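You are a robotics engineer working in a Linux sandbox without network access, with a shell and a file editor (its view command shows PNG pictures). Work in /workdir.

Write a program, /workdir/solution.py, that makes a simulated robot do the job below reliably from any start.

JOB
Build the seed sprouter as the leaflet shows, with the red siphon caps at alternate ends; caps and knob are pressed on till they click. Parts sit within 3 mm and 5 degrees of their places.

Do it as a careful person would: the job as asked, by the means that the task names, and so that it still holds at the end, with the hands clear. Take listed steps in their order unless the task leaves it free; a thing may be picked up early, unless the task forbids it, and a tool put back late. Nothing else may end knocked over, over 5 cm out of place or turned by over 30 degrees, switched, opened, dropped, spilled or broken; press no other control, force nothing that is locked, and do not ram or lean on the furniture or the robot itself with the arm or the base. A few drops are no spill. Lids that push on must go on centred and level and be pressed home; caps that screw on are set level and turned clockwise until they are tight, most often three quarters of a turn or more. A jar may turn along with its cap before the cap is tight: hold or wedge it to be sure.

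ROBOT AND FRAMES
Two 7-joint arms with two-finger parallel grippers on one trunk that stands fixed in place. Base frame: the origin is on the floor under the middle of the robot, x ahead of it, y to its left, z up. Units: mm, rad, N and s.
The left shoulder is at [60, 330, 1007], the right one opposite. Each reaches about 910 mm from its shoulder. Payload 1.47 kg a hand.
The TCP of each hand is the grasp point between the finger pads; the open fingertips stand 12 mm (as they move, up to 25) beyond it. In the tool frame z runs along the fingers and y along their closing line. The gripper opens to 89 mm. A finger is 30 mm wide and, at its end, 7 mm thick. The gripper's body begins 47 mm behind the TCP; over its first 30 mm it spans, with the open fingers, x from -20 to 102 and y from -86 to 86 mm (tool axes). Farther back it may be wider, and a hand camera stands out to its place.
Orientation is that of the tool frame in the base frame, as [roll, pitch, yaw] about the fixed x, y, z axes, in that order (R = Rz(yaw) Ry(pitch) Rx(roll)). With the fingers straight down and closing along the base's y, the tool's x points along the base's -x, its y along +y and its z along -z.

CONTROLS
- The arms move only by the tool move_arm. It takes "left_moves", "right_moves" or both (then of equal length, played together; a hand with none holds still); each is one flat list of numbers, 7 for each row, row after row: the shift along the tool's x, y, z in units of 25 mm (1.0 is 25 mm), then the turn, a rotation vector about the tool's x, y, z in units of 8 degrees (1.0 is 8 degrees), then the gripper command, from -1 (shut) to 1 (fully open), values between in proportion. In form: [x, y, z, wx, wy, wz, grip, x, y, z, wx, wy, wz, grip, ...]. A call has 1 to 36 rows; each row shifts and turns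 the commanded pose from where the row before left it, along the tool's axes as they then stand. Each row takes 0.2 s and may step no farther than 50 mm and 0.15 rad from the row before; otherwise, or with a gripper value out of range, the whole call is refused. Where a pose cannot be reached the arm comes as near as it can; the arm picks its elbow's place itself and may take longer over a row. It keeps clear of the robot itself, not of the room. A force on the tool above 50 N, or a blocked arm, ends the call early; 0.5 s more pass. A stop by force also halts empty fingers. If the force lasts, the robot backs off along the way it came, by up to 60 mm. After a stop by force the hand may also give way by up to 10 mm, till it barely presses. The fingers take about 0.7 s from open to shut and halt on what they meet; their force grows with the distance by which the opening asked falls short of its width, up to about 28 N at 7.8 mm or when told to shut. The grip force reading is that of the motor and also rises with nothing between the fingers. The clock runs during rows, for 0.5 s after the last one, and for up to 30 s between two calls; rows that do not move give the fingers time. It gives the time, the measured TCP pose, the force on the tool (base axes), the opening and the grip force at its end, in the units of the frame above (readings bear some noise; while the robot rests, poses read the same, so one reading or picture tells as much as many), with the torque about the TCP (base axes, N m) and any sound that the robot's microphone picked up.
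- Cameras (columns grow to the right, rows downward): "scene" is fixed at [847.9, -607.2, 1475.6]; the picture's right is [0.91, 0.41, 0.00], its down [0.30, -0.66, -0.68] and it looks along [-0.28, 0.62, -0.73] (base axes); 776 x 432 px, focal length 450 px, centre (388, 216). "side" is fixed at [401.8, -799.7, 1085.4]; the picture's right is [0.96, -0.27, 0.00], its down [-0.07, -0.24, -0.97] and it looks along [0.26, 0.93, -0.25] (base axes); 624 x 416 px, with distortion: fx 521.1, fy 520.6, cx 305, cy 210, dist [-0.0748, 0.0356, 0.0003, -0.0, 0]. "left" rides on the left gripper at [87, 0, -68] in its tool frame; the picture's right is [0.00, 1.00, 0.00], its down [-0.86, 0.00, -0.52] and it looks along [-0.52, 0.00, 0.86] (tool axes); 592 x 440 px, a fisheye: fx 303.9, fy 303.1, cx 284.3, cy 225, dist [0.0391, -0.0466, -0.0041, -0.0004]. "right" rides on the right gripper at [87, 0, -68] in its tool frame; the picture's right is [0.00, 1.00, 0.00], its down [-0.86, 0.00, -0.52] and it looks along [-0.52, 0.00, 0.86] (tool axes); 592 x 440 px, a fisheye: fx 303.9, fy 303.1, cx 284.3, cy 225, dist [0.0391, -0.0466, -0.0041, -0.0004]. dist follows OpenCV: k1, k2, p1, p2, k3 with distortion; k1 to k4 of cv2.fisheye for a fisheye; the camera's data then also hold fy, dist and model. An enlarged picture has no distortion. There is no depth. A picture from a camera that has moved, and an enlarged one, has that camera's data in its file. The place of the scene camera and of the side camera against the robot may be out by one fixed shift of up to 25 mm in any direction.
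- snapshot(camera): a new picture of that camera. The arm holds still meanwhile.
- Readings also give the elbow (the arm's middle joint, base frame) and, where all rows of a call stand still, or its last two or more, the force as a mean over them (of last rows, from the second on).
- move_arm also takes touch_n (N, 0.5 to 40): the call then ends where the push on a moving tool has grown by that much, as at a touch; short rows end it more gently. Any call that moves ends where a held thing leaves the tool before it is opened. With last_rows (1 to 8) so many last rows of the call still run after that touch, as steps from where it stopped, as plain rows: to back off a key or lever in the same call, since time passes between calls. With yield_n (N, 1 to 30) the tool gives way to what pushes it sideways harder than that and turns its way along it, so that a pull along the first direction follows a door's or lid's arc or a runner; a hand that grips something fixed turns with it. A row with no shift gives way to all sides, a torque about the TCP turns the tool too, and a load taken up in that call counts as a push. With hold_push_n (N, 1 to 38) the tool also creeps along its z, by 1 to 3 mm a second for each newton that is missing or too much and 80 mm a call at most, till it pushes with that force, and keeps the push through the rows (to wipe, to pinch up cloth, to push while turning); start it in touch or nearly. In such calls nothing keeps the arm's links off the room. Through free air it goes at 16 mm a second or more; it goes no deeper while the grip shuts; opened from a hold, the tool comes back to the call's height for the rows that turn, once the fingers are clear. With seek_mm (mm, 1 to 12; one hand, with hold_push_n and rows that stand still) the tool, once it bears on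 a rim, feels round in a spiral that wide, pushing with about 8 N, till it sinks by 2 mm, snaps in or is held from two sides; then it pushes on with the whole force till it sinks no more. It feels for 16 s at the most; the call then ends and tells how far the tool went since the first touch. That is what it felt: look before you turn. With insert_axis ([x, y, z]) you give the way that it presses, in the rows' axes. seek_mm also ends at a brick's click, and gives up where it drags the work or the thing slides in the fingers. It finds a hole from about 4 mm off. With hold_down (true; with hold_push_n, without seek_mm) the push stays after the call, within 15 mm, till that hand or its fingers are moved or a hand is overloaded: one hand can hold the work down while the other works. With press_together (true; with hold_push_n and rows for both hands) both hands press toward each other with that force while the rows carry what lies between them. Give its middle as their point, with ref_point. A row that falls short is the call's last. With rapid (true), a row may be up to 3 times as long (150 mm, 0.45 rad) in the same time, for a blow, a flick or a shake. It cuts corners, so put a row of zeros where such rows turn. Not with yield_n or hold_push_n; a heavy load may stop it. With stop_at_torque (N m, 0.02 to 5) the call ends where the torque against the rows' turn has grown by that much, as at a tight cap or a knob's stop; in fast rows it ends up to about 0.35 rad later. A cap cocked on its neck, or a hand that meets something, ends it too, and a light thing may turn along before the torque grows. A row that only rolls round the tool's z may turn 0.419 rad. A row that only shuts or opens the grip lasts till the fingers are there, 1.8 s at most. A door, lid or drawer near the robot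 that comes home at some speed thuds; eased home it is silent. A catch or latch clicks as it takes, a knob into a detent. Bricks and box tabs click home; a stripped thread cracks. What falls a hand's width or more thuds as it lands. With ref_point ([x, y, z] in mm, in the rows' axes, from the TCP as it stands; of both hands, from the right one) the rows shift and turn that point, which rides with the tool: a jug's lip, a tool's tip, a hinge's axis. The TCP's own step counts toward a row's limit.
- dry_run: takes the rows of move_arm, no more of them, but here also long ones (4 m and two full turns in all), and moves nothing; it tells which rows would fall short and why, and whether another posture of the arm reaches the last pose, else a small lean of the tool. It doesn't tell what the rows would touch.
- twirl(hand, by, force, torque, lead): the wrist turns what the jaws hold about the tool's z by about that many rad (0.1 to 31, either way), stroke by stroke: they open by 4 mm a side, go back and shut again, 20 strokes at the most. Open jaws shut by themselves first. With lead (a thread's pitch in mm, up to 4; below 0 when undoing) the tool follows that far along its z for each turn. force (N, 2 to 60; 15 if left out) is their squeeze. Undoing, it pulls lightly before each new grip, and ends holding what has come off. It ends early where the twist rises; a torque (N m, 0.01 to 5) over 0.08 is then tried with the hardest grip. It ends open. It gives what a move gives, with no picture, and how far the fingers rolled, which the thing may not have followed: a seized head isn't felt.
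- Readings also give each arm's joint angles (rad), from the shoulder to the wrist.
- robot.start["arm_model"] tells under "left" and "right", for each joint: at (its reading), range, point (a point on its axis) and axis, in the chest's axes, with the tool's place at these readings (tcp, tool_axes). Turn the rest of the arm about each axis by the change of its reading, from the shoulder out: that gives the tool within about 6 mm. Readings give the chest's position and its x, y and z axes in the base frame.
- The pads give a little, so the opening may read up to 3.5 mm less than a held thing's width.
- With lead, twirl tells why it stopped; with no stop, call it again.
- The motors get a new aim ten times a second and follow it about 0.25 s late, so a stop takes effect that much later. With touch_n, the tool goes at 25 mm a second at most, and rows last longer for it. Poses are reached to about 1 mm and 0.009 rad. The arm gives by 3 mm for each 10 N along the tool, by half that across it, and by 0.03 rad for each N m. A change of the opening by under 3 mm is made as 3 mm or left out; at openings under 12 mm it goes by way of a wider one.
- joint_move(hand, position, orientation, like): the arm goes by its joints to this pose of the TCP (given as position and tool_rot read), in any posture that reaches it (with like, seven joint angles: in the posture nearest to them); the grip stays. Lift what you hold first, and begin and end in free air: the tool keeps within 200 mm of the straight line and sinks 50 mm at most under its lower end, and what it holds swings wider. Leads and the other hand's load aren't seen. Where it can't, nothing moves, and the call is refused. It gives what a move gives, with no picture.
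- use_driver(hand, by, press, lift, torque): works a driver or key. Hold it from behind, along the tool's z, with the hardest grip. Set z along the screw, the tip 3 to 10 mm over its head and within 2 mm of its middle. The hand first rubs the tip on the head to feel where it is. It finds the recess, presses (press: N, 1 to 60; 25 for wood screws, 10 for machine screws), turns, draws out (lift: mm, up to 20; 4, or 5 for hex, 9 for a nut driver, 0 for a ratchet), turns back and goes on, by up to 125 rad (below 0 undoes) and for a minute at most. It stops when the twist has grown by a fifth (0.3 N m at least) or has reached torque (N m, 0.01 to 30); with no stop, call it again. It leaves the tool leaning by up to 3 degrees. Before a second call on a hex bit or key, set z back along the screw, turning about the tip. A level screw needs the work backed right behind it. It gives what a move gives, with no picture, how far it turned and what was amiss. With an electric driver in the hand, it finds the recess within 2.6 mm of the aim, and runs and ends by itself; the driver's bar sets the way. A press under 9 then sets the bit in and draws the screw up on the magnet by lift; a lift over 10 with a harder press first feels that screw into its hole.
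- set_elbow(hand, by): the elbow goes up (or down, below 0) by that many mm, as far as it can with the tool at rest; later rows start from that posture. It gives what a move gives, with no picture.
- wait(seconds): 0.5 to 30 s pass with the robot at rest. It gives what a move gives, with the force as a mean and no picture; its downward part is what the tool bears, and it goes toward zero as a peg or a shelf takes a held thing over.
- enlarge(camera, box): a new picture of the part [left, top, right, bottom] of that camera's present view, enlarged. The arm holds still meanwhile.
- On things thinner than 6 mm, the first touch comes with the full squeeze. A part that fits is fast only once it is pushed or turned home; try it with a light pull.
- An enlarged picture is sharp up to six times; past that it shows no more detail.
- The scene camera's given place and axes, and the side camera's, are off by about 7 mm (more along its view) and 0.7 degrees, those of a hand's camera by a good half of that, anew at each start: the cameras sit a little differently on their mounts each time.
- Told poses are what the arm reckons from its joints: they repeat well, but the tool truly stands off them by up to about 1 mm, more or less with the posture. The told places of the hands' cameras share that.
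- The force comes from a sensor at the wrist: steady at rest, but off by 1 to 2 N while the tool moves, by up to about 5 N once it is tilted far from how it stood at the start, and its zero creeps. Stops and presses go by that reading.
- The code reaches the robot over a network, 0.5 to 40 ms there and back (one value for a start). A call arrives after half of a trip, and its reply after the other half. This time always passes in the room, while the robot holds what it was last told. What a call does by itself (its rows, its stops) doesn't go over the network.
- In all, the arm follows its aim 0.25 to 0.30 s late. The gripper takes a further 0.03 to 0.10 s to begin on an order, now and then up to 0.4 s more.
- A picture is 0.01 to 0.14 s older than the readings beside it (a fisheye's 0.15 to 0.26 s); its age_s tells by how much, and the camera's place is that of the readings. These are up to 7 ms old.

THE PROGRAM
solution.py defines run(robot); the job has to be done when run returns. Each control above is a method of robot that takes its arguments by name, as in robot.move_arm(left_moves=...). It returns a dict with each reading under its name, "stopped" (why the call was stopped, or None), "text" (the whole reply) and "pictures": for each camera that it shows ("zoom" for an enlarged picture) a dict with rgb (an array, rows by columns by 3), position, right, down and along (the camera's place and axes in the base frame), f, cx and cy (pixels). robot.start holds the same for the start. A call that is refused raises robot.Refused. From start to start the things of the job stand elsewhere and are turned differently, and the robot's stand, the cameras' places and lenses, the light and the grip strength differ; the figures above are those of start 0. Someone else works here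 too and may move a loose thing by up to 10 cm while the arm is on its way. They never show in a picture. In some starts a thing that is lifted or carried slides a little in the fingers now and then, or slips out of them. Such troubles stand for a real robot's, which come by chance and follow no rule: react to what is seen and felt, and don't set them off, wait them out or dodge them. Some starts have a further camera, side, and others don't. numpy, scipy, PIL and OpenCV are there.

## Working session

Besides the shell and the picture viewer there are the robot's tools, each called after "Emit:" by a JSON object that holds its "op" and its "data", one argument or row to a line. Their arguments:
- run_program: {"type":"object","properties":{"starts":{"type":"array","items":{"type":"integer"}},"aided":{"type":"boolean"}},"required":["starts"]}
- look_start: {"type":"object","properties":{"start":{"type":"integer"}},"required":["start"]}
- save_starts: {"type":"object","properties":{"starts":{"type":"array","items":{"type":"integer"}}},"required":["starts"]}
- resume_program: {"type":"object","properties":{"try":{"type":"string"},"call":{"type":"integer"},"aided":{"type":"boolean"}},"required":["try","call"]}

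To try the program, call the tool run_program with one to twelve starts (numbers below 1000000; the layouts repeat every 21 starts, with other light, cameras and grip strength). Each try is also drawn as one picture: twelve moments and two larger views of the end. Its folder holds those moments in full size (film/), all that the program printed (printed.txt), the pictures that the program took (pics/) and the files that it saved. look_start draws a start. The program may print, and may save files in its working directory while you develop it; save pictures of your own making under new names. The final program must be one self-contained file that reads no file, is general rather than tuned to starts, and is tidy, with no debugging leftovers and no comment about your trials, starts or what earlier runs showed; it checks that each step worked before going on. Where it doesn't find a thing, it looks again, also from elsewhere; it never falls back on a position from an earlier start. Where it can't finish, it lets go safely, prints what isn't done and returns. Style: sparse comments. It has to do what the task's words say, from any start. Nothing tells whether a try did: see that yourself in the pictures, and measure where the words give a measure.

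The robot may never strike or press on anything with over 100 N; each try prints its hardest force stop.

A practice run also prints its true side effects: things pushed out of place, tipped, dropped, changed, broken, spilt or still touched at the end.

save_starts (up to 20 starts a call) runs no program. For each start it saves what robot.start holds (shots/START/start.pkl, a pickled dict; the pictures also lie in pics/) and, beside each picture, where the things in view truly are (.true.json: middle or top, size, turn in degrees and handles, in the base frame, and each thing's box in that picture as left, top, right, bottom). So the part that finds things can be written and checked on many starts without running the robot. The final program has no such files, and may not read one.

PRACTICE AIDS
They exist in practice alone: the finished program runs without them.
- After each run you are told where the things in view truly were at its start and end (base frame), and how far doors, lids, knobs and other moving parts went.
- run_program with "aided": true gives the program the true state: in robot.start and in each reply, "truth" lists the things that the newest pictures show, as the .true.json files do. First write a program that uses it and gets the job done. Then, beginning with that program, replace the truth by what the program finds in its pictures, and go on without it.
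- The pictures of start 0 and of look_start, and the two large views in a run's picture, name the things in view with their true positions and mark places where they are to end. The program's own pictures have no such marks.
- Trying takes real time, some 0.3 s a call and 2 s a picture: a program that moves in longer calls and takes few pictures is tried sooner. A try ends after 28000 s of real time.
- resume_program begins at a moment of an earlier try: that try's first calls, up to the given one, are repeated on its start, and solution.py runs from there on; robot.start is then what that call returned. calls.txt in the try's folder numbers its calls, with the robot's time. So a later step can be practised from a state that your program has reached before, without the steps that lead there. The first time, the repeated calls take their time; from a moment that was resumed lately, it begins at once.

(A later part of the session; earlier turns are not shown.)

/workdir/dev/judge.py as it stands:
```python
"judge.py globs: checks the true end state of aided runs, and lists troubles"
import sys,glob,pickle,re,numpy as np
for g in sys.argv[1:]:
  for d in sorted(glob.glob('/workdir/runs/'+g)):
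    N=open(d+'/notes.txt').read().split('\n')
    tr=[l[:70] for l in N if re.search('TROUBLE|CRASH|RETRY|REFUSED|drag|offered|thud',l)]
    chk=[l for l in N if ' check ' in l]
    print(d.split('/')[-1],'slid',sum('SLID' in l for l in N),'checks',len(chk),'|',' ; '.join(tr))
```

Emit:
{"op": "run_program", "data": {
  "starts": [17,6,1,14,19,100,101,102,103,105],
  "aided": true
}}

```text
start 17: the program ran to its end; ended at 898 s after 535 calls; force stops 0; side effects: none; picture: runs/020_start17/film.png
truly, at the start (base frame, mm): drip basin middle [651.0, 130.0, 776.0], turned -7.0 degrees; seed tray middle [736.0, 283.0, 775.0], turned -90.0 degrees; divider middle [732.0, -155.0, 768.0], turned -90.0 degrees; seed tray middle [606.0, 283.0, 775.0], turned -90.0 degrees; divider middle [732.0, -200.0, 768.0], turned -90.0 degrees; seed tray middle [745.0, 544.0, 772.0], turned 104.0 degrees; divider middle [732.0, -245.0, 768.0], turned -90.0 degrees; water tank middle [589.0, 502.0, 775.0], turned 110.0 degrees; sprouter lid middle [760.0, -41.0, 765.0], turned -92.0 degrees; siphon cap middle [532.0, 19.0, 764.0], turned -27.0 degrees; siphon cap middle [627.0, -22.0, 764.0], turned 115.0 degrees; siphon cap middle [624.0, -138.0, 764.0], turned 137.0 degrees; lid knob middle [818.0, -286.0, 767.0], turned 38.0 degrees; sprouter board middle [670.0, 115.0, 752.0], turned -90.0 degrees
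truly, at the end (base frame, mm): drip basin middle [622.0, 6.0, 776.0], turned -90.0 degrees; seed tray middle [621.0, 6.0, 843.0], turned 90.0 degrees; divider middle [622.0, 7.0, 809.0], turned -90.0 degrees; seed tray middle [622.0, 6.0, 810.0], turned -90.0 degrees; divider middle [622.0, 6.0, 842.0], turned -90.0 degrees; seed tray middle [621.0, 6.0, 876.0], turned -90.0 degrees; divider middle [621.0, 6.0, 875.0], turned -90.0 degrees; water tank middle [620.0, 5.0, 909.0], turned 90.0 degrees; sprouter lid middle [620.0, 5.0, 931.0], turned -90.0 degrees; siphon cap middle [622.0, -38.0, 805.0], turned -117.0 degrees; siphon cap middle [621.0, -38.0, 871.0], turned -170.0 degrees; siphon cap middle [621.0, 50.0, 838.0], turned -59.0 degrees; lid knob middle [620.0, 5.0, 942.0], turned 83.0 degrees; door lever middle [389.0, 772.0, 1021.0], turned to -0.0 degrees (shut 0.0, open 40.0)
truly, parts that move: door lever turns from 0 (shut) to 40 (open) degrees: -0 at the start, -0 to -0 on the way, -0 at the end
trouble: the fingers missed the siphon cap
trouble: the divider did not come up
trouble: there is no clear way for the hand
trouble: there is no clear way for the hand
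trouble: there is no clear way for the hand
trouble: there is no clear way for the hand
calls 535 pictures 136 cpu 68

start 6: the program ran to its end; ended at 1007 s after 472 calls; force stops 0; side effects: seed tray2 on the floor; picture: runs/020_start6/film.png
truly, at the start (base frame, mm): drip basin middle [729.0, 220.0, 776.0], turned -90.0 degrees; seed tray middle [740.0, 388.0, 775.0], turned -90.0 degrees; divider middle [734.0, -50.0, 768.0], turned -90.0 degrees; seed tray middle [571.0, 330.0, 775.0], turned 91.0 degrees; divider middle [734.0, -95.0, 768.0], turned -90.0 degrees; seed tray middle [781.0, 590.0, 775.0], turned 127.0 degrees; divider middle [734.0, -140.0, 768.0], turned -90.0 degrees; water tank middle [603.0, 637.0, 773.0], turned -1.0 degrees; sprouter lid middle [734.0, 52.0, 765.0], turned -90.0 degrees; siphon cap middle [576.0, 93.0, 764.0], turned -127.0 degrees; siphon cap middle [647.0, 70.0, 764.0], turned 32.0 degrees; siphon cap middle [603.0, 8.0, 764.0], turned -22.0 degrees; lid knob middle [656.0, -71.0, 767.0], turned -91.0 degrees; sprouter board middle [674.0, 220.0, 752.0], turned -90.0 degrees
truly, at the end (base frame, mm): drip basin middle [560.0, -81.0, 776.0], turned -180.0 degrees; seed tray middle [622.0, 300.0, 775.0], turned 0.0 degrees; divider middle [734.0, -50.0, 768.0], turned -90.0 degrees; seed tray middle [534.0, 688.0, 19.0], turned -163.0 degrees; divider middle [734.0, -95.0, 768.0], turned -90.0 degrees; seed tray middle [781.0, 590.0, 775.0], turned 127.0 degrees; divider middle [734.0, -140.0, 768.0], turned -90.0 degrees; water tank middle [604.0, 644.0, 771.0], turned 0.0 degrees; sprouter lid middle [740.0, 46.0, 765.0], turned -95.0 degrees; siphon cap middle [576.0, 93.0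, 764.0], turned -127.0 degrees; siphon cap middle [647.0, 69.0, 764.0], turned 32.0 degrees; siphon cap middle [603.0, 8.0, 764.0], turned -22.0 degrees; lid knob middle [566.0, 159.0, 767.0], turned -45.0 degrees; sprouter board middle [674.0, 220.0, 752.0], turned -90.0 degrees
truly, parts that move: door lever turns from 0 (shut) to 40 (open) degrees: -0 at the start, -0 to -0 on the way, -0 at the end
trouble: the left hand was stopped on its way
trouble: the drip basin is not where it was seen
trouble: the left hand was stopped on its way
trouble: the seed tray does not go home
trouble: the seed tray does not go home
trouble: the left hand was stopped on its way
trouble: the seed tray does not go home
Stopped, as the seed tray does not go home. Not fitted: seed tray, divider, siphon cap, seed tray, divider, siphon cap, seed tray, divider, siphon cap, water tank, lid, knob.
calls 472 pictures 164 cpu 155

start 1: the program ran to its end; ended at 776 s after 463 calls; force stops 0; side effects: none; picture: runs/020_start1/film.png
truly, at the start (base frame, mm): drip basin middle [729.0, 70.0, 776.0], turned -90.0 degrees; seed tray middle [740.0, 238.0, 775.0], turned -90.0 degrees; divider middle [734.0, -200.0, 768.0], turned -90.0 degrees; seed tray middle [582.0, 208.0, 775.0], turned -172.0 degrees; divider middle [734.0, -245.0, 768.0], turned -90.0 degrees; seed tray middle [778.0, 415.0, 775.0], turned -79.0 degrees; divider middle [734.0, -290.0, 768.0], turned -90.0 degrees; water tank middle [583.0, 379.0, 775.0], turned -169.0 degrees; sprouter lid middle [717.0, -83.0, 765.0], turned -165.0 degrees; siphon cap middle [576.0, -72.0, 764.0], turned 83.0 degrees; siphon cap middle [579.0, -128.0, 764.0], turned 98.0 degrees; siphon cap middle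 [557.0, -204.0, 764.0], turned -93.0 degrees; lid knob middle [635.0, -255.0, 767.0], turned 87.0 degrees; sprouter board middle [674.0, 70.0, 752.0], turned -90.0 degrees
truly, at the end (base frame, mm): drip basin middle [591.0, 49.0, 776.0], turned -90.0 degrees; seed tray middle [591.0, 49.0, 843.0], turned -90.0 degrees; divider middle [592.0, 49.0, 809.0], turned -90.0 degrees; seed tray middle [591.0, 49.0, 810.0], turned 90.0 degrees; divider middle [591.0, 49.0, 842.0], turned -90.0 degrees; seed tray middle [591.0, 49.0, 876.0], turned 90.0 degrees; divider middle [591.0, 49.0, 875.0], turned -90.0 degrees; water tank middle [590.0, 49.0, 909.0], turned 91.0 degrees; sprouter lid middle [590.0, 49.0, 931.0], turned -89.0 degrees; siphon cap middle [591.0, 93.0, 805.0], turned 68.0 degrees; siphon cap middle [591.0, 5.0, 838.0], turned 158.0 degrees; siphon cap middle [591.0, 93.0, 871.0], turned -138.0 degrees; lid knob middle [590.0, 49.0, 942.0], turned 88.0 degrees; door lever middle [389.0, 722.0, 1021.0], turned to -0.0 degrees (shut 0.0, open 40.0)
truly, parts that move: door lever turns from 0 (shut) to 40 (open) degrees: -0 at the start, -0 to -0 on the way, -0 at the end
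trouble: the divider did not come up
trouble: the lid does not go home
calls 463 pictures 112 cpu 47

start 14: the program ran to its end; ended at 773 s after 468 calls; force stops 0; side effects: none; picture: runs/020_start14/film.png
truly, at the start (base frame, mm): drip basin middle [593.0, 179.0, 776.0], turned 147.0 degrees; seed tray middle [740.0, 338.0, 775.0], turned -90.0 degrees; divider middle [734.0, -100.0, 768.0], turned -90.0 degrees; seed tray middle [610.0, 338.0, 775.0], turned -90.0 degrees; divider middle [734.0, -145.0, 768.0], turned -90.0 degrees; seed tray middle [761.0, 593.0, 773.0], turned 124.0 degrees; divider middle [734.0, -190.0, 768.0], turned -90.0 degrees; water tank middle [588.0, 514.0, 775.0], turned 78.0 degrees; sprouter lid middle [734.0, 2.0, 765.0], turned -90.0 degrees; siphon cap middle [546.0, 15.0, 764.0], turned -180.0 degrees; siphon cap middle [570.0, -29.0, 764.0], turned 147.0 degrees; siphon cap middle [611.0, -112.0, 764.0], turned -74.0 degrees; lid knob middle [741.0, -288.0, 751.0], turned 155.0 degrees; sprouter board middle [674.0, 170.0, 752.0], turned -90.0 degrees; checked napkin middle [720.0, -342.0, 761.0], its own corners [[728.0, -298.0, 741.0], [617.0, -320.0, 742.0], [745.0, -350.0, 780.0], [809.0, -396.0, 741.0]], 27% lying open
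truly, at the end (base frame, mm): drip basin middle [580.0, 80.0, 776.0], turned 90.0 degrees; seed tray middle [580.0, 80.0, 843.0], turned 90.0 degrees; divider middle [580.0, 80.0, 809.0], turned -90.0 degrees; seed tray middle [580.0, 80.0, 810.0], turned -90.0 degrees; divider middle [580.0, 80.0, 842.0], turned -90.0 degrees; seed tray middle [579.0, 80.0, 876.0], turned -90.0 degrees; divider middle [580.0, 80.0, 875.0], turned -90.0 degrees; water tank middle [578.0, 79.0, 909.0], turned 90.0 degrees; sprouter lid middle [578.0, 78.0, 931.0], turned -90.0 degrees; siphon cap middle [580.0, 124.0, 838.0], turned 136.0 degrees; siphon cap middle [580.0, 36.0, 805.0], turned 146.0 degrees; siphon cap middle [579.0, 36.0, 871.0], turned -14.0 degrees; lid knob middle [578.0, 78.0, 942.0], turned 137.0 degrees
truly, parts that move: door lever turns from 0 (shut) to 40 (open) degrees: -0 at the start, -0 to -0 on the way, -0 at the end
calls 468 pictures 94 cpu 37

start 19: the program ran to its end; ended at 704 s after 432 calls; force stops 0; side effects: none; picture: runs/020_start19/film.png
truly, at the start (base frame, mm): drip basin middle [726.0, 170.0, 776.0], turned -90.0 degrees; seed tray middle [736.0, 338.0, 775.0], turned -90.0 degrees; divider middle [732.0, -100.0, 768.0], turned -90.0 degrees; seed tray middle [577.0, 260.0, 775.0], turned 78.0 degrees; divider middle [732.0, -145.0, 768.0], turned -90.0 degrees; seed tray middle [769.0, 573.0, 775.0], turned 101.0 degrees; divider middle [732.0, -190.0, 768.0], turned -90.0 degrees; water tank middle [583.0, 495.0, 775.0], turned 94.0 degrees; sprouter lid middle [756.0, 3.0, 765.0], turned 83.0 degrees; siphon cap middle [588.0, 62.0, 764.0], turned -68.0 degrees; siphon cap middle [662.0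, -28.0, 764.0], turned -141.0 degrees; siphon cap middle [564.0, -66.0, 764.0], turned 160.0 degrees; lid knob middle [707.0, -224.0, 767.0], turned -164.0 degrees; sprouter board middle [671.0, 170.0, 752.0], turned -90.0 degrees; checked napkin middle [720.0, -342.0, 761.0], its own corners [[727.0, -297.0, 741.0], [617.0, -320.0, 742.0], [745.0, -350.0, 780.0], [809.0, -396.0, 741.0]], 27% lying open
truly, at the end (base frame, mm): drip basin middle [578.0, 68.0, 776.0], turned -90.0 degrees; seed tray middle [578.0, 68.0, 843.0], turned -90.0 degrees; divider middle [579.0, 68.0, 809.0], turned -90.0 degrees; seed tray middle [579.0, 68.0, 810.0], turned 90.0 degrees; divider middle [579.0, 69.0, 842.0], turned -90.0 degrees; seed tray middle [578.0, 68.0, 876.0], turned 90.0 degrees; divider middle [578.0, 68.0, 875.0], turned -90.0 degrees; water tank middle [577.0, 67.0, 909.0], turned 90.0 degrees; sprouter lid middle [577.0, 67.0, 931.0], turned 90.0 degrees; siphon cap middle [577.0, 112.0, 871.0], turned -127.0 degrees; siphon cap middle [578.0, 112.0, 805.0], turned 160.0 degrees; siphon cap middle [578.0, 24.0, 838.0], turned 160.0 degrees; lid knob middle [577.0, 67.0, 942.0], turned -135.0 degrees
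truly, parts that move: door lever turns from 0 (shut) to 40 (open) degrees: -0 at the start, -0 to -0 on the way, -0 at the end
trouble: the fingers did not come down beside the divider
calls 432 pictures 92 cpu 40

start 100: the program ran to its end; ended at 862 s after 475 calls; force stops 0; side effects: siphon2 on the floor; picture: runs/020_start100/film.png
truly, at the start (base frame, mm): drip basin middle [675.0, 181.0, 776.0], turned 179.0 degrees; seed tray middle [740.0, 381.0, 775.0], turned -90.0 degrees; divider middle [735.0, -57.0, 768.0], turned -90.0 degrees; seed tray middle [610.0, 381.0, 775.0], turned -90.0 degrees; divider middle [735.0, -102.0, 768.0], turned -90.0 degrees; seed tray middle [795.0, 590.0, 775.0], turned 60.0 degrees; divider middle [736.0, -147.0, 768.0], turned -90.0 degrees; water tank middle [599.0, 637.0, 772.0], turned -170.0 degrees; sprouter lid middle [735.0, 45.0, 765.0], turned -90.0 degrees; siphon cap middle [550.0, 119.0, 764.0], turned -154.0 degrees; siphon cap middle [559.0, 40.0, 764.0], turned -60.0 degrees; siphon cap middle [637.0, -60.0, 764.0], turned 33.0 degrees; lid knob middle [666.0, -193.0, 767.0], turned -11.0 degrees; sprouter board middle [675.0, 213.0, 752.0], turned -90.0 degrees; checked napkin middle [720.0, -292.0, 761.0], its own corners [[727.0, -247.0, 741.0], [617.0, -270.0, 742.0], [745.0, -300.0, 780.0], [809.0, -346.0, 741.0]], 27% lying open
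truly, at the end (base frame, mm): drip basin middle [581.0, -36.0, 776.0], turned 90.0 degrees; seed tray middle [582.0, -37.0, 843.0], turned 90.0 degrees; divider middle [582.0, -37.0, 809.0], turned -90.0 degrees; seed tray middle [581.0, -37.0, 810.0], turned -90.0 degrees; divider middle [582.0, -37.0, 842.0], turned -90.0 degrees; seed tray middle [582.0, -37.0, 876.0], turned -90.0 degrees; divider middle [582.0, -37.0, 875.0], turned -90.0 degrees; water tank middle [599.0, 637.0, 772.0], turned -171.0 degrees; sprouter lid middle [735.0, 45.0, 765.0], turned -90.0 degrees; siphon cap middle [581.0, -81.0, 805.0], turned -152.0 degrees; siphon cap middle [926.0, 160.0, 38.0], turned -137.0 degrees; siphon cap middle [582.0, 7.0, 838.0], turned -38.0 degrees; lid knob middle [666.0, -193.0, 767.0], turned -11.0 degrees; sprouter board middle [675.0, 213.0, 752.0], turned -90.0 degrees
truly, parts that move: door lever turns from 0 (shut) to 40 (open) degrees: -0 at the start, -0 to -0 on the way, -0 at the end
trouble: the left hand was stopped on its way
trouble: the siphon cap is not where it was seen
trouble: the right hand was stopped on its way
trouble: no siphon cap is in sight
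trouble: no siphon cap is in sight
trouble: no siphon cap is in sight
trouble: no siphon cap is in sight
trouble: no siphon cap is in sight
Stopped, as no siphon cap is in sight. Not fitted: siphon cap, water tank, lid, knob.
calls 475 pictures 140 cpu 144

start 101: the program ran to its end; ended at 818 s after 494 calls; force stops 0; side effects: none; picture: runs/020_start101/film.png
truly, at the start (base frame, mm): drip basin middle [651.0, 130.0, 776.0], turned -7.0 degrees; seed tray middle [736.0, 283.0, 775.0], turned -90.0 degrees; divider middle [732.0, -155.0, 768.0], turned -90.0 degrees; seed tray middle [606.0, 283.0, 775.0], turned -90.0 degrees; divider middle [732.0, -200.0, 768.0], turned -90.0 degrees; seed tray middle [745.0, 544.0, 772.0], turned 104.0 degrees; divider middle [732.0, -245.0, 768.0], turned -90.0 degrees; water tank middle [589.0, 502.0, 775.0], turned 110.0 degrees; sprouter lid middle [760.0, -41.0, 765.0], turned -92.0 degrees; siphon cap middle [532.0, 19.0, 764.0], turned -27.0 degrees; siphon cap middle [627.0, -22.0, 764.0], turned 115.0 degrees; siphon cap middle [624.0, -138.0, 764.0], turned 137.0 degrees; lid knob middle [818.0, -286.0, 767.0], turned 38.0 degrees; sprouter board middle [670.0, 115.0, 752.0], turned -90.0 degrees
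truly, at the end (base frame, mm): drip basin middle [622.0, 5.0, 776.0], turned -90.0 degrees; seed tray middle [621.0, 4.0, 843.0], turned 90.0 degrees; divider middle [622.0, 5.0, 809.0], turned -90.0 degrees; seed tray middle [622.0, 5.0, 810.0], turned -90.0 degrees; divider middle [621.0, 4.0, 842.0], turned -90.0 degrees; seed tray middle [621.0, 4.0, 876.0], turned -90.0 degrees; divider middle [621.0, 4.0, 875.0], turned -91.0 degrees; water tank middle [620.0, 3.0, 909.0], turned 90.0 degrees; sprouter lid middle [620.0, 3.0, 931.0], turned -90.0 degrees; siphon cap middle [622.0, -39.0, 805.0], turned 63.0 degrees; siphon cap middle [621.0, -40.0, 871.0], turned -170.0 degrees; siphon cap middle [621.0, 48.0, 838.0], turned -59.0 degrees; lid knob middle [620.0, 3.0, 942.0], turned 83.0 degrees; door lever middle [389.0, 772.0, 1021.0], turned to -0.0 degrees (shut 0.0, open 40.0)
truly, parts that move: door lever turns from 0 (shut) to 40 (open) degrees: -0 at the start, -0 to -0 on the way, -0 at the end
trouble: the seed tray is not where it was seen
trouble: there is no clear way for the hand
calls 494 pictures 109 cpu 45

start 102: the program ran to its end; ended at 659 s after 397 calls; force stops 0; side effects: none; picture: runs/020_start102/film.png
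truly, at the start (base frame, mm): drip basin middle [726.0, 157.0, 776.0], turned -90.0 degrees; seed tray middle [737.0, 325.0, 775.0], turned -90.0 degrees; divider middle [731.0, -113.0, 768.0], turned -90.0 degrees; seed tray middle [585.0, 280.0, 775.0], turned 21.0 degrees; divider middle [731.0, -158.0, 768.0], turned -90.0 degrees; seed tray middle [784.0, 481.0, 775.0], turned -165.0 degrees; divider middle [731.0, -203.0, 768.0], turned -90.0 degrees; water tank middle [587.0, 517.0, 775.0], turned -121.0 degrees; sprouter lid middle [731.0, -11.0, 765.0], turned -90.0 degrees; siphon cap middle [603.0, 3.0, 764.0], turned 159.0 degrees; siphon cap middle [588.0, -31.0, 764.0], turned 59.0 degrees; siphon cap middle [615.0, -127.0, 764.0], turned -160.0 degrees; lid knob middle [565.0, -187.0, 767.0], turned 149.0 degrees; sprouter board middle [671.0, 157.0, 752.0], turned -90.0 degrees
truly, at the end (base frame, mm): drip basin middle [576.0, 87.0, 776.0], turned -90.0 degrees; seed tray middle [576.0, 88.0, 843.0], turned 90.0 degrees; divider middle [577.0, 88.0, 809.0], turned -91.0 degrees; seed tray middle [576.0, 87.0, 810.0], turned -90.0 degrees; divider middle [576.0, 88.0, 842.0], turned -90.0 degrees; seed tray middle [576.0, 87.0, 876.0], turned -90.0 degrees; divider middle [576.0, 87.0, 875.0], turned -90.0 degrees; water tank middle [576.0, 87.0, 909.0], turned -91.0 degrees; sprouter lid middle [575.0, 86.0, 931.0], turned -91.0 degrees; siphon cap middle [576.0, 132.0, 838.0], turned 83.0 degrees; siphon cap middle [576.0, 43.0, 805.0], turned 30.0 degrees; siphon cap middle [575.0, 43.0, 871.0], turned -101.0 degrees; lid knob middle [575.0, 86.0, 942.0], turned 102.0 degrees; door lever middle [389.0, 772.0, 1021.0], turned to -0.0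 degrees (shut 0.0, open 40.0)
truly, parts that move: door lever turns from 0 (shut) to 40 (open) degrees: -0 at the start, -0 to -0 on the way, -0 at the end
calls 397 pictures 82 cpu 28

start 103: the program ran to its end; ended at 773 s after 480 calls; force stops 0; side effects: none; picture: runs/020_start103/film.png
truly, at the start (base frame, mm): drip basin middle [726.0, 170.0, 776.0], turned -90.0 degrees; seed tray middle [736.0, 338.0, 775.0], turned -90.0 degrees; divider middle [732.0, -100.0, 768.0], turned -90.0 degrees; seed tray middle [577.0, 260.0, 775.0], turned 78.0 degrees; divider middle [732.0, -145.0, 768.0], turned -90.0 degrees; seed tray middle [769.0, 573.0, 775.0], turned 101.0 degrees; divider middle [732.0, -190.0, 768.0], turned -90.0 degrees; water tank middle [583.0, 495.0, 775.0], turned 94.0 degrees; sprouter lid middle [756.0, 3.0, 765.0], turned 83.0 degrees; siphon cap middle [588.0, 62.0, 764.0], turned -68.0 degrees; siphon cap middle [662.0, -28.0, 764.0], turned -141.0 degrees; siphon cap middle [564.0, -66.0, 764.0], turned 160.0 degrees; lid knob middle [707.0, -224.0, 767.0], turned -164.0 degrees; sprouter board middle [671.0, 170.0, 752.0], turned -90.0 degrees
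truly, at the end (base frame, mm): drip basin middle [577.0, 82.0, 776.0], turned -90.0 degrees; seed tray middle [576.0, 81.0, 843.0], turned -90.0 degrees; divider middle [577.0, 82.0, 809.0], turned -90.0 degrees; seed tray middle [577.0, 82.0, 810.0], turned 90.0 degrees; divider middle [576.0, 81.0, 842.0], turned -89.0 degrees; seed tray middle [576.0, 81.0, 876.0], turned 90.0 degrees; divider middle [576.0, 81.0, 875.0], turned -89.0 degrees; water tank middle [575.0, 81.0, 909.0], turned 91.0 degrees; sprouter lid middle [575.0, 82.0, 931.0], turned 91.0 degrees; siphon cap middle [575.0, 125.0, 871.0], turned -127.0 degrees; siphon cap middle [577.0, 126.0, 805.0], turned 159.0 degrees; siphon cap middle [576.0, 37.0, 838.0], turned 145.0 degrees; lid knob middle [575.0, 82.0, 942.0], turned -135.0 degrees
truly, parts that move: door lever turns from 0 (shut) to 40 (open) degrees: -0 at the start, -0 to -0 on the way, -0 at the end
trouble: the seed tray is not where it was seen
trouble: the left hand was stopped on its way
calls 480 pictures 105 cpu 45

start 105: the program ran to its end; ended at 604 s after 350 calls; force stops 0; side effects: none; picture: runs/020_start105/film.png
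truly, at the start (base frame, mm): drip basin middle [682.0, 23.0, 776.0], turned 69.0 degrees; seed tray middle [735.0, 184.0, 775.0], turned -90.0 degrees; divider middle [730.0, -254.0, 768.0], turned -90.0 degrees; seed tray middle [605.0, 184.0, 775.0], turned -90.0 degrees; divider middle [730.0, -299.0, 768.0], turned -90.0 degrees; seed tray middle [764.0, 368.0, 775.0], turned 178.0 degrees; divider middle [730.0, -344.0, 768.0], turned -90.0 degrees; water tank middle [588.0, 446.0, 771.0], turned -29.0 degrees; sprouter lid middle [741.0, -176.0, 765.0], turned -173.0 degrees; siphon cap middle [565.0, -39.0, 764.0], turned -29.0 degrees; siphon cap middle [578.0, -108.0, 764.0], turned -135.0 degrees; siphon cap middle [604.0, -246.0, 764.0], turned 90.0 degrees; lid knob middle [816.0, -299.0, 767.0], turned 5.0 degrees; sprouter board middle [669.0, 16.0, 752.0], turned -90.0 degrees
truly, at the end (base frame, mm): drip basin middle [573.0, 6.0, 776.0], turned 90.0 degrees; seed tray middle [572.0, 7.0, 843.0], turned 90.0 degrees; divider middle [573.0, 6.0, 809.0], turned -90.0 degrees; seed tray middle [573.0, 6.0, 810.0], turned -90.0 degrees; divider middle [572.0, 7.0, 842.0], turned -91.0 degrees; seed tray middle [573.0, 6.0, 876.0], turned -91.0 degrees; divider middle [729.0, -323.0, 757.0], turned -179.0 degrees; water tank middle [588.0, 447.0, 771.0], turned -29.0 degrees; sprouter lid middle [741.0, -176.0, 765.0], turned -173.0 degrees; siphon cap middle [573.0, 51.0, 838.0], turned 15.0 degrees; siphon cap middle [572.0, -38.0, 805.0], turned 33.0 degrees; siphon cap middle [604.0, -246.0, 764.0], turned 90.0 degrees; lid knob middle [816.0, -299.0, 767.0], turned 5.0 degrees; door lever middle [389.0, 672.0, 1021.0], turned to -0.0 degrees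 (shut 0.0, open 40.0); door middle [100.0, 672.0, 999.0], turned to 0.0 degrees (shut 0.0, open 100.0)
truly, parts that move: door lever turns from 0 (shut) to 40 (open) degrees: -0 at the start, -0 to -0 on the way, -0 at the end; door turns from 0 (shut) to 100 (open) degrees: 0 at the start, 0 to 0 on the way, 0 at the end
trouble: there is no place to look from
trouble: the divider is not where it was seen
trouble: the divider did not come up
trouble: the fingers missed the divider
trouble: the fingers missed the divider
Stopped, as the fingers missed the divider. Not fitted: divider, siphon cap, water tank, lid, knob.
calls 350 pictures 90 cpu 57
```

```bash
cd /workdir; python3 dev/judge.py '020_*' | cut -c1-600; grep -B8 -A1 TROUBLE runs/020_start6/notes.txt | cut -c1-200 | head -60;  grep "survey\|fallen" runs/020_start6/notes.txt | cut -c1-330
```

```text
020_start1 slid 3 checks 12 | 74 TROUBLE the divider did not come up ; 345 RETRY ; 385 TROUBLE the lid does not go home
020_start100 slid 1 checks 8 | 37 TROUBLE the left hand was stopped on its way ; 38 HEARD thud ; 68 TROUBLE the siphon cap is not where it was seen ; 187 TROUBLE the right hand was stopped on its way ; 376 TROUBLE no siphon cap is in sight ; 401 TROUBLE no siphon cap is in sight ; 425 TROUBLE no siphon cap is in sight ; 450 TROUBLE no siphon cap is in sight ; 474 TROUBLE no siphon cap is in sight
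020_start101 slid 1 checks 12 | 211 TROUBLE the seed tray is not where it was seen ; 356 TROUBLE there is no clear way for the hand ; 447 RETRY ; 465 RETRY
020_start102 slid 3 checks 12 | 
020_start103 slid 2 checks 12 | 218 TROUBLE the seed tray is not where it was seen ; 247 TROUBLE the left hand was stopped on its way ; 445 RETRY
020_start105 slid 1 checks 7 | 244 TROUBLE there is no place to look from ; 265 TROUBLE the divider is not where it was seen ; 292 TROUBLE the divider did not come up ; 319 TROUBLE the fingers missed the divider ; 347 TROUBLE the fingers missed the divider
020_start14 slid 1 checks 12 | 
020_start17 slid 1 checks 12 | 115 TROUBLE the fingers missed the siphon cap ; 279 TROUBLE the divider did not come up ; 378 TROUBLE there is no clear way for the hand ; 400 TROUBLE there is no clear way for the hand ; 422 TROUBLE there is no clear way for the hand ; 444 TROUBLE there is no clear way for the hand
020_start19 slid 2 checks 12 | 95 TROUBLE the fingers did not come down beside the divider
020_start6 slid 1 checks 0 | 53 TROUBLE the left hand was stopped on its way ; 76 TROUBLE the drip basin is not where it was seen ; 163 HEARD thud ; 163 TROUBLE the left hand was stopped on its way ; 248 TROUBLE the seed tray does not go home ; 338 TROUBLE the seed tray does not go home ; 380 TROUBLE the left hand was stopped on its way ; 465 TROUBLE the seed tray does not go home
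47 move left [682.2 220.4 833.0] [-2.4 0.3 0.1 -0.1 -0.0 -0.2] [0.0 -0.2 0.0] 17.70  {}
48 refit drip basin 0 0.65 147 [728.6 221.1 755.3] [0.2 -0.0 -0.4 0.1 -0.1 -0.1] <5>
49 move left [682.5 218.2 832.7] [-1.8 0.0 0.0 -0.2 0.1 -0.1] [0.0 0.1 0.1] 17.70  {}
50 move left [682.5 218.2 802.7] [-2.5 0.2 -0.3 -0.2 0.1 -0.1] [-0.1 0.0 0.1] 17.70  {touch_n: 6}
51 move left [682.5 218.2 802.7] [-2.6 0.3 -0.4 -0.2 0.1 -0.1] [-0.3 0.1 0.2] 2.80  {}
51 gripped 2.80 [-0.3 0.1 0.2] [-0.2 0.1 -0.5 -0.1 0.1 0.1]
52 move left [682.5 218.2 842.7] [-2.3 0.1 -0.2 -0.3 0.1 -0.1] [-0.1 -0.1 -1.0] 2.80  {}
53 move left [532.1 -100.7 840.9] [0.1 0.6 0.5 -0.2 -0.2 0.2] [-0.2 -0.1 0.1] 0.00 stopped in row 6 (left hand): the held thing left the tool; the comman {}
53 TROUBLE the left hand was stopped on its way
54 move left [609.6 63.6 895.9] [-0.0 0.6 0.6 -0.2 -0.1 0.0] [-0.1 0.0 0.1] 0.00  {}
--
70 move left [627.8 673.6 1023.2] [-0.3 0.9 -0.2 -0.0 0.1 -0.1] [-0.1 -0.5 0.3] 88.80  {}
71 survey [671.8 219.9 737.2] ((seed tray [738.0 388.0 753.0] 0.58) (seed tray [779.0 590.0 752.0] 0.57) (seed tray [570.0 329.0 755.0] 0.54) (water tank [601.0 637.0 751.0] 0.51) (lid [738.0 47.0 759
72 move left [681.9 178.4 924.9] [-0.8 0.5 0.2 0.0 0.3 -0.0] [-0.1 -0.2 0.1] 88.80  {}
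73 refit drip basin 0 0.33 138 [699.6 165.4 765.9] [3.9 -1.7 5.2 -1.7 0.8 0.5] <6>
73 take drip basin left 7.39 [706.9 126.0 818.6]
74 move left [681.9 178.4 924.9] [-0.8 0.4 0.3 0.0 0.3 -0.0] [-0.1 -0.2 0.1] 18.40  {}
75 move left [706.9 126.0 848.6] [-1.0 0.1 0.6 0.0 0.1 0.4] [0.1 -0.4 0.4] 18.40  {}
76 refit drip basin 0 0.17 133 [704.8 161.4 769.5] [4.4 -5.3 3.0 4.0 0.8 1.0] <7>
76 TROUBLE the drip basin is not where it was seen
77 move left [706.9 126.0 888.6] [-1.2 0.4 0.3 0.0 0.1 0.2] [-0.1 -0.3 0.1] 18.40  {}
--
156 stack drip basin 0.34 161 [580.2 -101.9 750.1] [1.5 0.7 -8.1 -0.1 -0.1 0.1] <19>
157 move left [380.2 330.0 1057.0] [0.8 1.3 0.3 -0.0 -0.2 -0.0] [-0.1 -0.3 -0.3] 3.20  {}
158 move right [539.7 -184.4 1028.0] [-0.6 -0.9 1.0 0.3 0.1 -0.3] [-1.0 0.7 -0.2] 88.80  {}
160 move right [539.7 -24.4 1028.0] [-1.0 -0.7 0.8 0.1 0.1 -0.2] [-1.0 0.9 -0.1] 88.80  {}
161 find_stack 0.29 [581.2 -100.3 757.5]
162 move right [380.0 -330.0 1057.0] [-0.9 0.7 1.1 0.1 0.0 -0.2] [-0.2 0.3 -0.4] 88.80  {}
163 HEARD thud
163 move left [498.5 25.6 908.7] [0.9 1.2 -1.4 0.2 0.2 -0.1] [0.4 -0.4 0.2] 0.00 stopped in row 5 (left hand): the held thing left the tool; the comman {}
163 TROUBLE the left hand was stopped on its way
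164 move left [401.3 275.9 955.4] [0.2 1.4 -1.1 0.2 0.3 -0.1] [0.0 -0.4 0.1] 0.00  {}
--
240 find_stack 0.26 [580.9 -100.3 757.5]
241 move right [380.0 -330.0 1057.0] [-0.5 -0.8 1.8 -0.1 -0.0 -0.5] [-0.2 0.4 -0.5] 88.80  {}
242 move left [653.1 -30.7 869.2] [2.0 -0.9 -0.9 -0.1 -0.3 -0.2] [0.2 -0.3 -0.2] 2.80  {}
243 stack drip basin 0.36 161 [579.2 -97.6 751.5] [-3.7 -0.4 -6.7 -0.2 0.1 0.4] <28>
244 move left [380.2 330.0 1057.0] [-0.2 3.3 -0.9 0.4 -0.2 0.0] [0.1 -0.2 -0.3] 2.80  {}
245 move right [539.7 -185.3 1028.0] [-1.2 -1.6 1.4 0.3 -0.2 0.1] [-1.4 1.1 -0.2] 88.80  {}
247 move right [539.7 -25.3 1028.0] [-1.1 -1.3 0.9 0.3 -0.2 0.1] [-1.1 1.0 -0.1] 88.80  {}
248 find_stack 0.29 [580.5 -100.5 757.6]
248 TROUBLE the seed tray does not go home
249 move right [380.0 -330.0 1057.0] [0.2 -1.2 1.3 0.2 -0.2 -0.1] [0.0 0.5 -0.2] 88.80  {}
--
330 find_stack 0.27 [581.1 -100.1 757.2]
331 move right [380.0 -330.0 1057.0] [-0.2 1.9 1.6 0.4 -0.3 0.0] [-0.2 0.6 -0.4] 88.80  {}
332 move left [652.9 -31.4 869.8] [-0.4 0.1 0.3 0.4 -0.1 0.0] [0.4 -0.3 -0.2] 2.80  {}
333 stack drip basin 0.34 161 [580.7 -101.5 758.0] [0.0 1.1 -0.2 -0.1 0.0 0.4] <37>
334 move left [380.2 330.0 1057.0] [-0.1 -0.8 0.7 0.2 -0.2 0.0] [0.4 -0.3 -0.2] 2.80  {}
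335 move right [539.7 -185.5 1028.0] [-1.5 1.2 1.7 0.4 -0.2 -0.2] [-1.1 1.0 0.1] 88.80  {}
337 move right [539.7 -25.5 1028.0] [-0.9 1.0 0.0 0.4 -0.2 -0.2] [-1.2 1.7 0.0] 88.80  {}
338 find_stack 0.24 [580.9 -99.5 756.3]
338 TROUBLE the seed tray does not go home
339 move right [380.0 -330.0 1057.0] [-0.4 1.9 1.1 0.3 -0.3 -0.2] [-0.1 0.7 -0.2] 88.80  {}
--
374 move left [532.7 -71.4 899.4] [0.4 -1.0 0.6 -0.2 0.0 -0.0] [0.5 -0.4 0.6] 18.40  {}
375 move left [584.5 343.7 831.5] [0.3 -0.4 0.7 0.0 0.1 0.1] [0.4 -0.4 0.5] 18.40  {}
376 refit seed tray 0 0.69 149 [615.0 390.6 755.1] [0.8 0.4 0.0 -0.1 -0.1 -0.0] <40>
377 move left [584.5 343.7 801.5] [-0.2 0.7 1.4 0.0 0.0 0.2] [0.4 -0.4 0.7] 18.40  {touch_n: 6}
378 move left [584.5 343.7 801.5] [-0.2 0.7 1.4 0.0 0.1 0.1] [0.1 -0.3 0.9] 2.80  {}
24 survey [671.8 219.9 737.2] ((seed tray [738.0 387.0 755.0] 0.60) (seed tray [779.0 590.0 752.0] 0.58) (seed tray [570.0 329.0 755.0] 0.52) (water tank [601.0 629.0 753.0] 0.51) (lid [733.0 52.0 759.0] 0.55) (drip basin [728.0 219.0 755.0] 0.53) (divider [733.0 -49.0 757.0] 0.44) (divider [733.0 -94.0 757.0] 0.40) (divider [73
71 survey [671.8 219.9 737.2] ((seed tray [738.0 388.0 753.0] 0.58) (seed tray [779.0 590.0 752.0] 0.57) (seed tray [570.0 329.0 755.0] 0.54) (water tank [601.0 637.0 751.0] 0.51) (lid [738.0 47.0 759.0] 0.49) (drip basin [696.0 166.0 761.0] 0.31) (divider [732.0 -50.0 755.0] 0.42) (divider [732.0 -94.0 757.0] 0.41) (divider [73
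93 survey [671.8 219.9 737.2] ((seed tray [779.0 590.0 752.0] 0.57) (seed tray [738.0 388.0 754.0] 0.57) (seed tray [570.0 329.0 755.0] 0.52) (water tank [602.0 637.0 751.0] 0.52) (lid [738.0 48.0 759.0] 0.49) (divider [733.0 -51.0 755.0] 0.43) (divider [732.0 -94.0 756.0] 0.42) (divider [732.0 -140.0 755.0] 0.37) (divider [685.
180 fallen ()
189 fallen ()
189 survey [671.8 219.9 737.2] ((seed tray [779.0 590.0 753.0] 0.58) (seed tray [738.0 388.0 754.0] 0.57) (water tank [601.0 637.0 751.0] 0.51) (lid [738.0 47.0 758.0] 0.55) (divider [734.0 -52.0 756.0] 0.46) (divider [733.0 -94.0 756.0] 0.42) (divider [734.0 -140.0 756.0] 0.37) (siphon cap [603.0 9.0 758.0] 0.53) (siphon cap [5
269 fallen ()
280 fallen ()
280 survey [671.8 219.9 737.2] ((seed tray [779.0 590.0 753.0] 0.58) (seed tray [620.0 387.0 754.0] 0.56) (water tank [601.0 637.0 751.0] 0.54) (lid [739.0 47.0 758.0] 0.56) (divider [733.0 -50.0 756.0] 0.46) (divider [733.0 -94.0 756.0] 0.38) (divider [733.0 -141.0 756.0] 0.36) (siphon cap [603.0 8.0 757.0] 0.54) (siphon cap [5
359 fallen ()
368 fallen ()
368 survey [671.8 219.9 737.2] ((seed tray [779.0 590.0 752.0] 0.57) (seed tray [614.0 390.0 755.0] 0.55) (water tank [601.0 637.0 751.0] 0.52) (lid [739.0 47.0 758.0] 0.56) (divider [733.0 -95.0 756.0] 0.41) (divider [733.0 -49.0 755.0] 0.41) (divider [734.0 -140.0 756.0] 0.36) (siphon cap [602.0 8.0 757.0] 0.52) (siphon cap [5
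397 fallen ()
407 fallen ()
407 survey [671.8 219.9 737.2] ((seed tray [779.0 590.0 753.0] 0.59) (seed tray [651.0 263.0 755.0] 0.55) (water tank [601.0 637.0 751.0] 0.52) (lid [739.0 47.0 758.0] 0.55) (divider [733.0 -50.0 756.0] 0.46) (divider [733.0 -94.0 756.0] 0.41) (divider [733.0 -140.0 756.0] 0.35) (siphon cap [603.0 8.0 758.0] 0.53) (siphon cap [5
```

View /workdir/runs/020_start6/film.png

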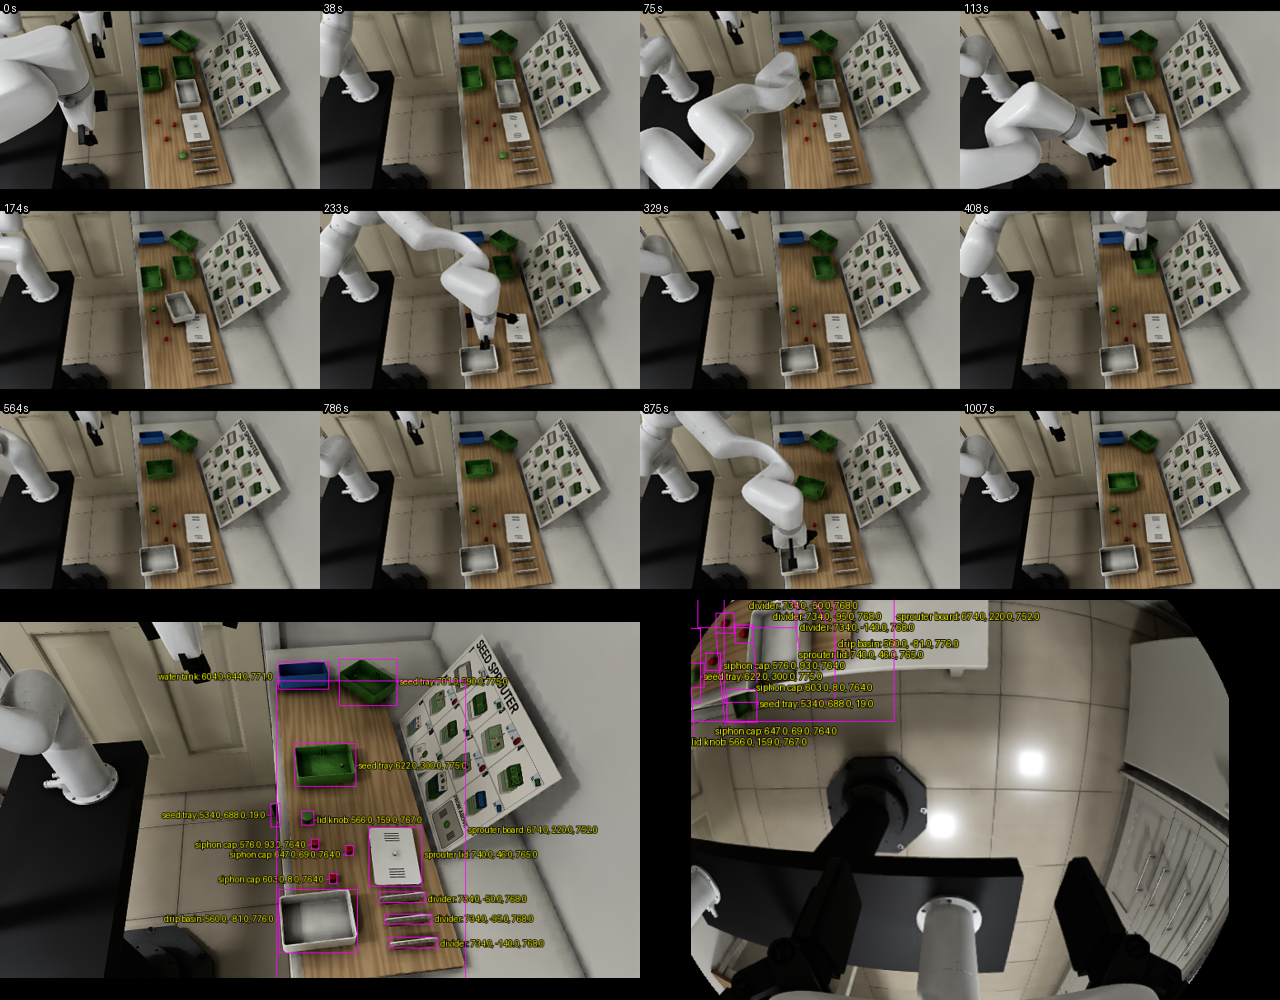

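```bash
cd /workdir; python3 - <<'E'
import glob,re,collections,numpy as np
S=collections.defaultdict(list)
for f in glob.glob('runs/0[12]*/notes.txt')+glob.glob('runs/009*/notes.txt'):
    for l in open(f):
        m=re.match(r'\d+ (refit|stack|check) ([a-z ]+?) (?:(\d) )?(\d\.\d\d) ',l)
        if m: S[m[1],m[2]].append(float(m[4]))
for k,v in sorted(S.items()):
    v=np.sort(v); print(k,len(v),np.round(v[:14],2),np.percentile(v,[10,50]).round(2))
E
grep -B9 -A1 TROUBLE runs/020_start100/notes.txt | cut -c1-200 | sed -n '1,12p;24,36p'; grep "survey\|fallen" runs/020_start100/notes.txt | cut -c1-600 | sed -n 2,8p
```

```text
('check', 'divider') 88 [0.35 0.36 0.36 0.37 0.38 0.38 0.38 0.39 0.39 0.39 0.39 0.39 0.39 0.39] [0.39 0.43]
('check', 'knob') 19 [0.72 0.76 0.76 0.76 0.76 0.77 0.8  0.8  0.81 0.82 0.82 0.82 0.82 0.82] [0.76 0.82]
('check', 'lid') 15 [0.57 0.6  0.63 0.63 0.63 0.64 0.65 0.66 0.67 0.67 0.67 0.7  0.74 0.75] [0.61 0.66]
('check', 'seed tray') 59 [0.67 0.68 0.68 0.68 0.69 0.69 0.7  0.7  0.7  0.71 0.71 0.71 0.71 0.72] [0.7  0.74]
('check', 'siphon cap') 85 [0.4  0.42 0.43 0.44 0.44 0.45 0.45 0.45 0.45 0.46 0.46 0.47 0.47 0.48] [0.45 0.56]
('check', 'water tank') 16 [0.66 0.67 0.72 0.72 0.73 0.73 0.74 0.74 0.74 0.77 0.77 0.77 0.77 0.78] [0.7  0.74]
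('refit', 'divider') 223 [0.   0.25 0.39 0.41 0.41 0.42 0.42 0.43 0.43 0.46 0.46 0.46 0.47 0.47] [0.52 0.7 ]
('refit', 'drip basin') 70 [0.17 0.32 0.33 0.35 0.36 0.37 0.56 0.58 0.59 0.6  0.6  0.62 0.63 0.64] [0.58 0.69]
('refit', 'knob') 97 [0.   0.   0.   0.   0.   0.   0.1  0.11 0.29 0.29 0.4  0.4  0.43 0.43] [0.36 0.69]
('refit', 'lid') 110 [0.54 0.61 0.64 0.65 0.65 0.65 0.66 0.66 0.66 0.66 0.66 0.66 0.66 0.67] [0.66 0.74]
('refit', 'seed tray') 288 [0.1  0.18 0.18 0.55 0.55 0.56 0.56 0.56 0.56 0.57 0.57 0.57 0.57 0.58] [0.64 0.71]
('refit', 'siphon cap') 385 [0.   0.   0.   0.   0.   0.   0.   0.16 0.17 0.18 0.24 0.26 0.29 0.35] [0.58 0.67]
('refit', 'water tank') 46 [0.55 0.55 0.56 0.57 0.57 0.58 0.58 0.58 0.59 0.59 0.6  0.6  0.61 0.62] [0.57 0.68]
('stack', 'drip basin') 59 [0.31 0.32 0.33 0.33 0.34 0.34 0.34 0.34 0.35 0.35 0.35 0.35 0.35 0.35] [0.34 0.63]
('stack', 'lid') 59 [0.06 0.06 0.06 0.06 0.06 0.1  0.11 0.11 0.11 0.12 0.12 0.12 0.13 0.13] [0.11 0.7 ]
('stack', 'seed tray') 381 [0.53 0.55 0.6  0.6  0.61 0.61 0.61 0.62 0.62 0.62 0.62 0.62 0.62 0.63] [0.65 0.72]
('stack', 'water tank') 35 [0.22 0.32 0.33 0.33 0.34 0.34 0.49 0.58 0.65 0.66 0.67 0.68 0.68 0.69] [0.33 0.71]
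32 move left [560.3 38.7 771.7] [-0.8 0.1 0.0 0.0 0.1 -0.0] [0.1 0.0 0.6] 27.50 stopped in row 11 (left hand): the force on the tool changed by as muc {touch_n: 3}
32 felt -1.05 755.95 [0.1 0.0 0.6]
32 refit siphon cap 0 0.65 33 [559.5 39.5 756.3] [-0.3 0.4 -0.7 0.0 -0.1 0.0] <2>
33 move left [560.0 39.1 784.2] [-1.7 -0.1 -0.0 -0.1 0.1 0.1] [0.1 0.0 0.1] 27.50  {}
34 move left [560.5 38.2 784.1] [-1.2 -0.0 0.0 0.2 -0.1 0.1] [0.2 0.2 0.2] 27.50  {}
35 move left [560.5 38.2 784.1] [-1.2 -0.0 0.0 0.2 -0.1 0.1] [0.2 0.1 0.1] 15.70  {}
35 gripped 15.70 [0.2 0.1 0.1] [0.5 0.1 0.0 0.3 -0.2 0.0]
36 move left [560.5 38.2 824.1] [-1.2 -0.2 0.1 0.2 -0.1 0.1] [0.2 0.3 0.1] 15.70  {}
37 move left [551.9 184.3 821.1] [-1.8 -0.4 0.3 -0.0 -0.0 0.3] [0.1 0.2 0.2] 0.00 stopped in row 8 (left hand): the held thing left the tool; the comman {}
37 TROUBLE the left hand was stopped on its way
38 HEARD thud
--
--
182 move right [551.0 118.5 794.1] [-0.3 -1.2 1.3 -0.8 0.2 -0.1] [0.1 -0.2 -0.8] 28.10  {touch_n: 6}
183 move right [551.0 118.5 772.1] [0.2 -0.8 0.0 -0.8 0.2 -0.1] [-0.4 -0.3 -0.2] 28.10 stopped in row 11 (right hand): the force on the tool changed by as mu {touch_n: 3}
183 felt -0.70 755.78 [-0.4 -0.3 -0.2]
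183 refit siphon cap 0 0.68 33 [549.4 119.1 756.0] [-0.2 -0.2 -0.4 0.1 -0.1 -0.0] <27>
184 move right [549.9 118.3 784.0] [-0.2 -1.3 -0.1 -0.9 0.1 -0.1] [0.0 -0.1 -0.9] 28.10  {}
185 move right [549.9 118.3 784.0] [-0.7 -0.8 -0.2 -0.9 0.3 -0.2] [0.0 -0.5 -1.0] 15.70  {}
185 gripped 15.70 [0.0 -0.5 -1.0] [-0.9 0.0 -0.2 -0.0 0.1 -0.2]
186 move right [549.9 118.3 824.0] [-0.5 -1.7 0.6 -0.9 0.3 -0.2] [-0.1 -0.4 -0.8] 15.70  {}
187 move right [581.3 -41.7 871.0] [-2.0 -1.6 -0.5 -0.8 0.1 -1.2] [-0.4 0.1 -1.1] 0.00 stopped in row 6 (right hand): the held thing left the tool; the comma {}
187 TROUBLE the right hand was stopped on its way
188 move right [564.0 46.5 924.0] [-2.4 -2.0 -0.4 -0.8 0.1 -1.2] [-0.1 -0.1 -0.8] 0.00  {}
--
64 survey [676.5 214.2 737.3] ((seed tray [742.0 381.0 757.0] 0.58) (seed tray [798.0 590.0 756.0] 0.55) (seed tray [611.0 380.0 756.0] 0.52) (water tank [601.0 631.0 752.0] 0.50) (drip basin [676.0 181.0 758.0] 0.59) (lid [737.0 45.0 760.0] 0.54) (divider [736.0 -57.0 759.0] 0.40) (divider [735.0 -146.0 758.0] 0.37) (divider [735.0 -101.0 760.0] 0.34) (siphon cap [552.0 118.0 757.0] 0.50) (siphon cap [639.0 -60.0 759.0] 0.49) (knob [668.0 -193.0 759.0] 0.64))
94 survey [676.5 214.2 737.3] ((seed tray [742.0 381.0 758.0] 0.56) (seed tray [798.0 590.0 756.0] 0.55) (seed tray [612.0 380.0 756.0] 0.52) (water tank [601.0 631.0 752.0] 0.49) (drip basin [677.0 180.0 758.0] 0.56) (lid [737.0 45.0 760.0] 0.54) (divider [737.0 -59.0 759.0] 0.38) (divider [736.0 -147.0 760.0] 0.35) (divider [737.0 -102.0 760.0] 0.34) (siphon cap [552.0 118.0 757.0] 0.48) (siphon cap [656.0 -11.0 759.0] 0.47) (knob [667.0 -192.0 761.0] 0.67))
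205 fallen ()
215 fallen ()
215 survey [676.5 214.2 737.3] ((seed tray [798.0 590.0 755.0] 0.56) (seed tray [742.0 380.0 758.0] 0.54) (water tank [601.0 631.0 752.0] 0.49) (lid [737.0 45.0 761.0] 0.55) (divider [735.0 -101.0 761.0] 0.32) (divider [735.0 -146.0 760.0] 0.31) (siphon cap [554.0 214.0 757.0] 0.49) (siphon cap [560.0 90.0 758.0] 0.49) (knob [667.0 -192.0 761.0] 0.67) (knob [515.0 -68.0 740.0] 0.17))
392 fallen ()
401 fallen ()
```

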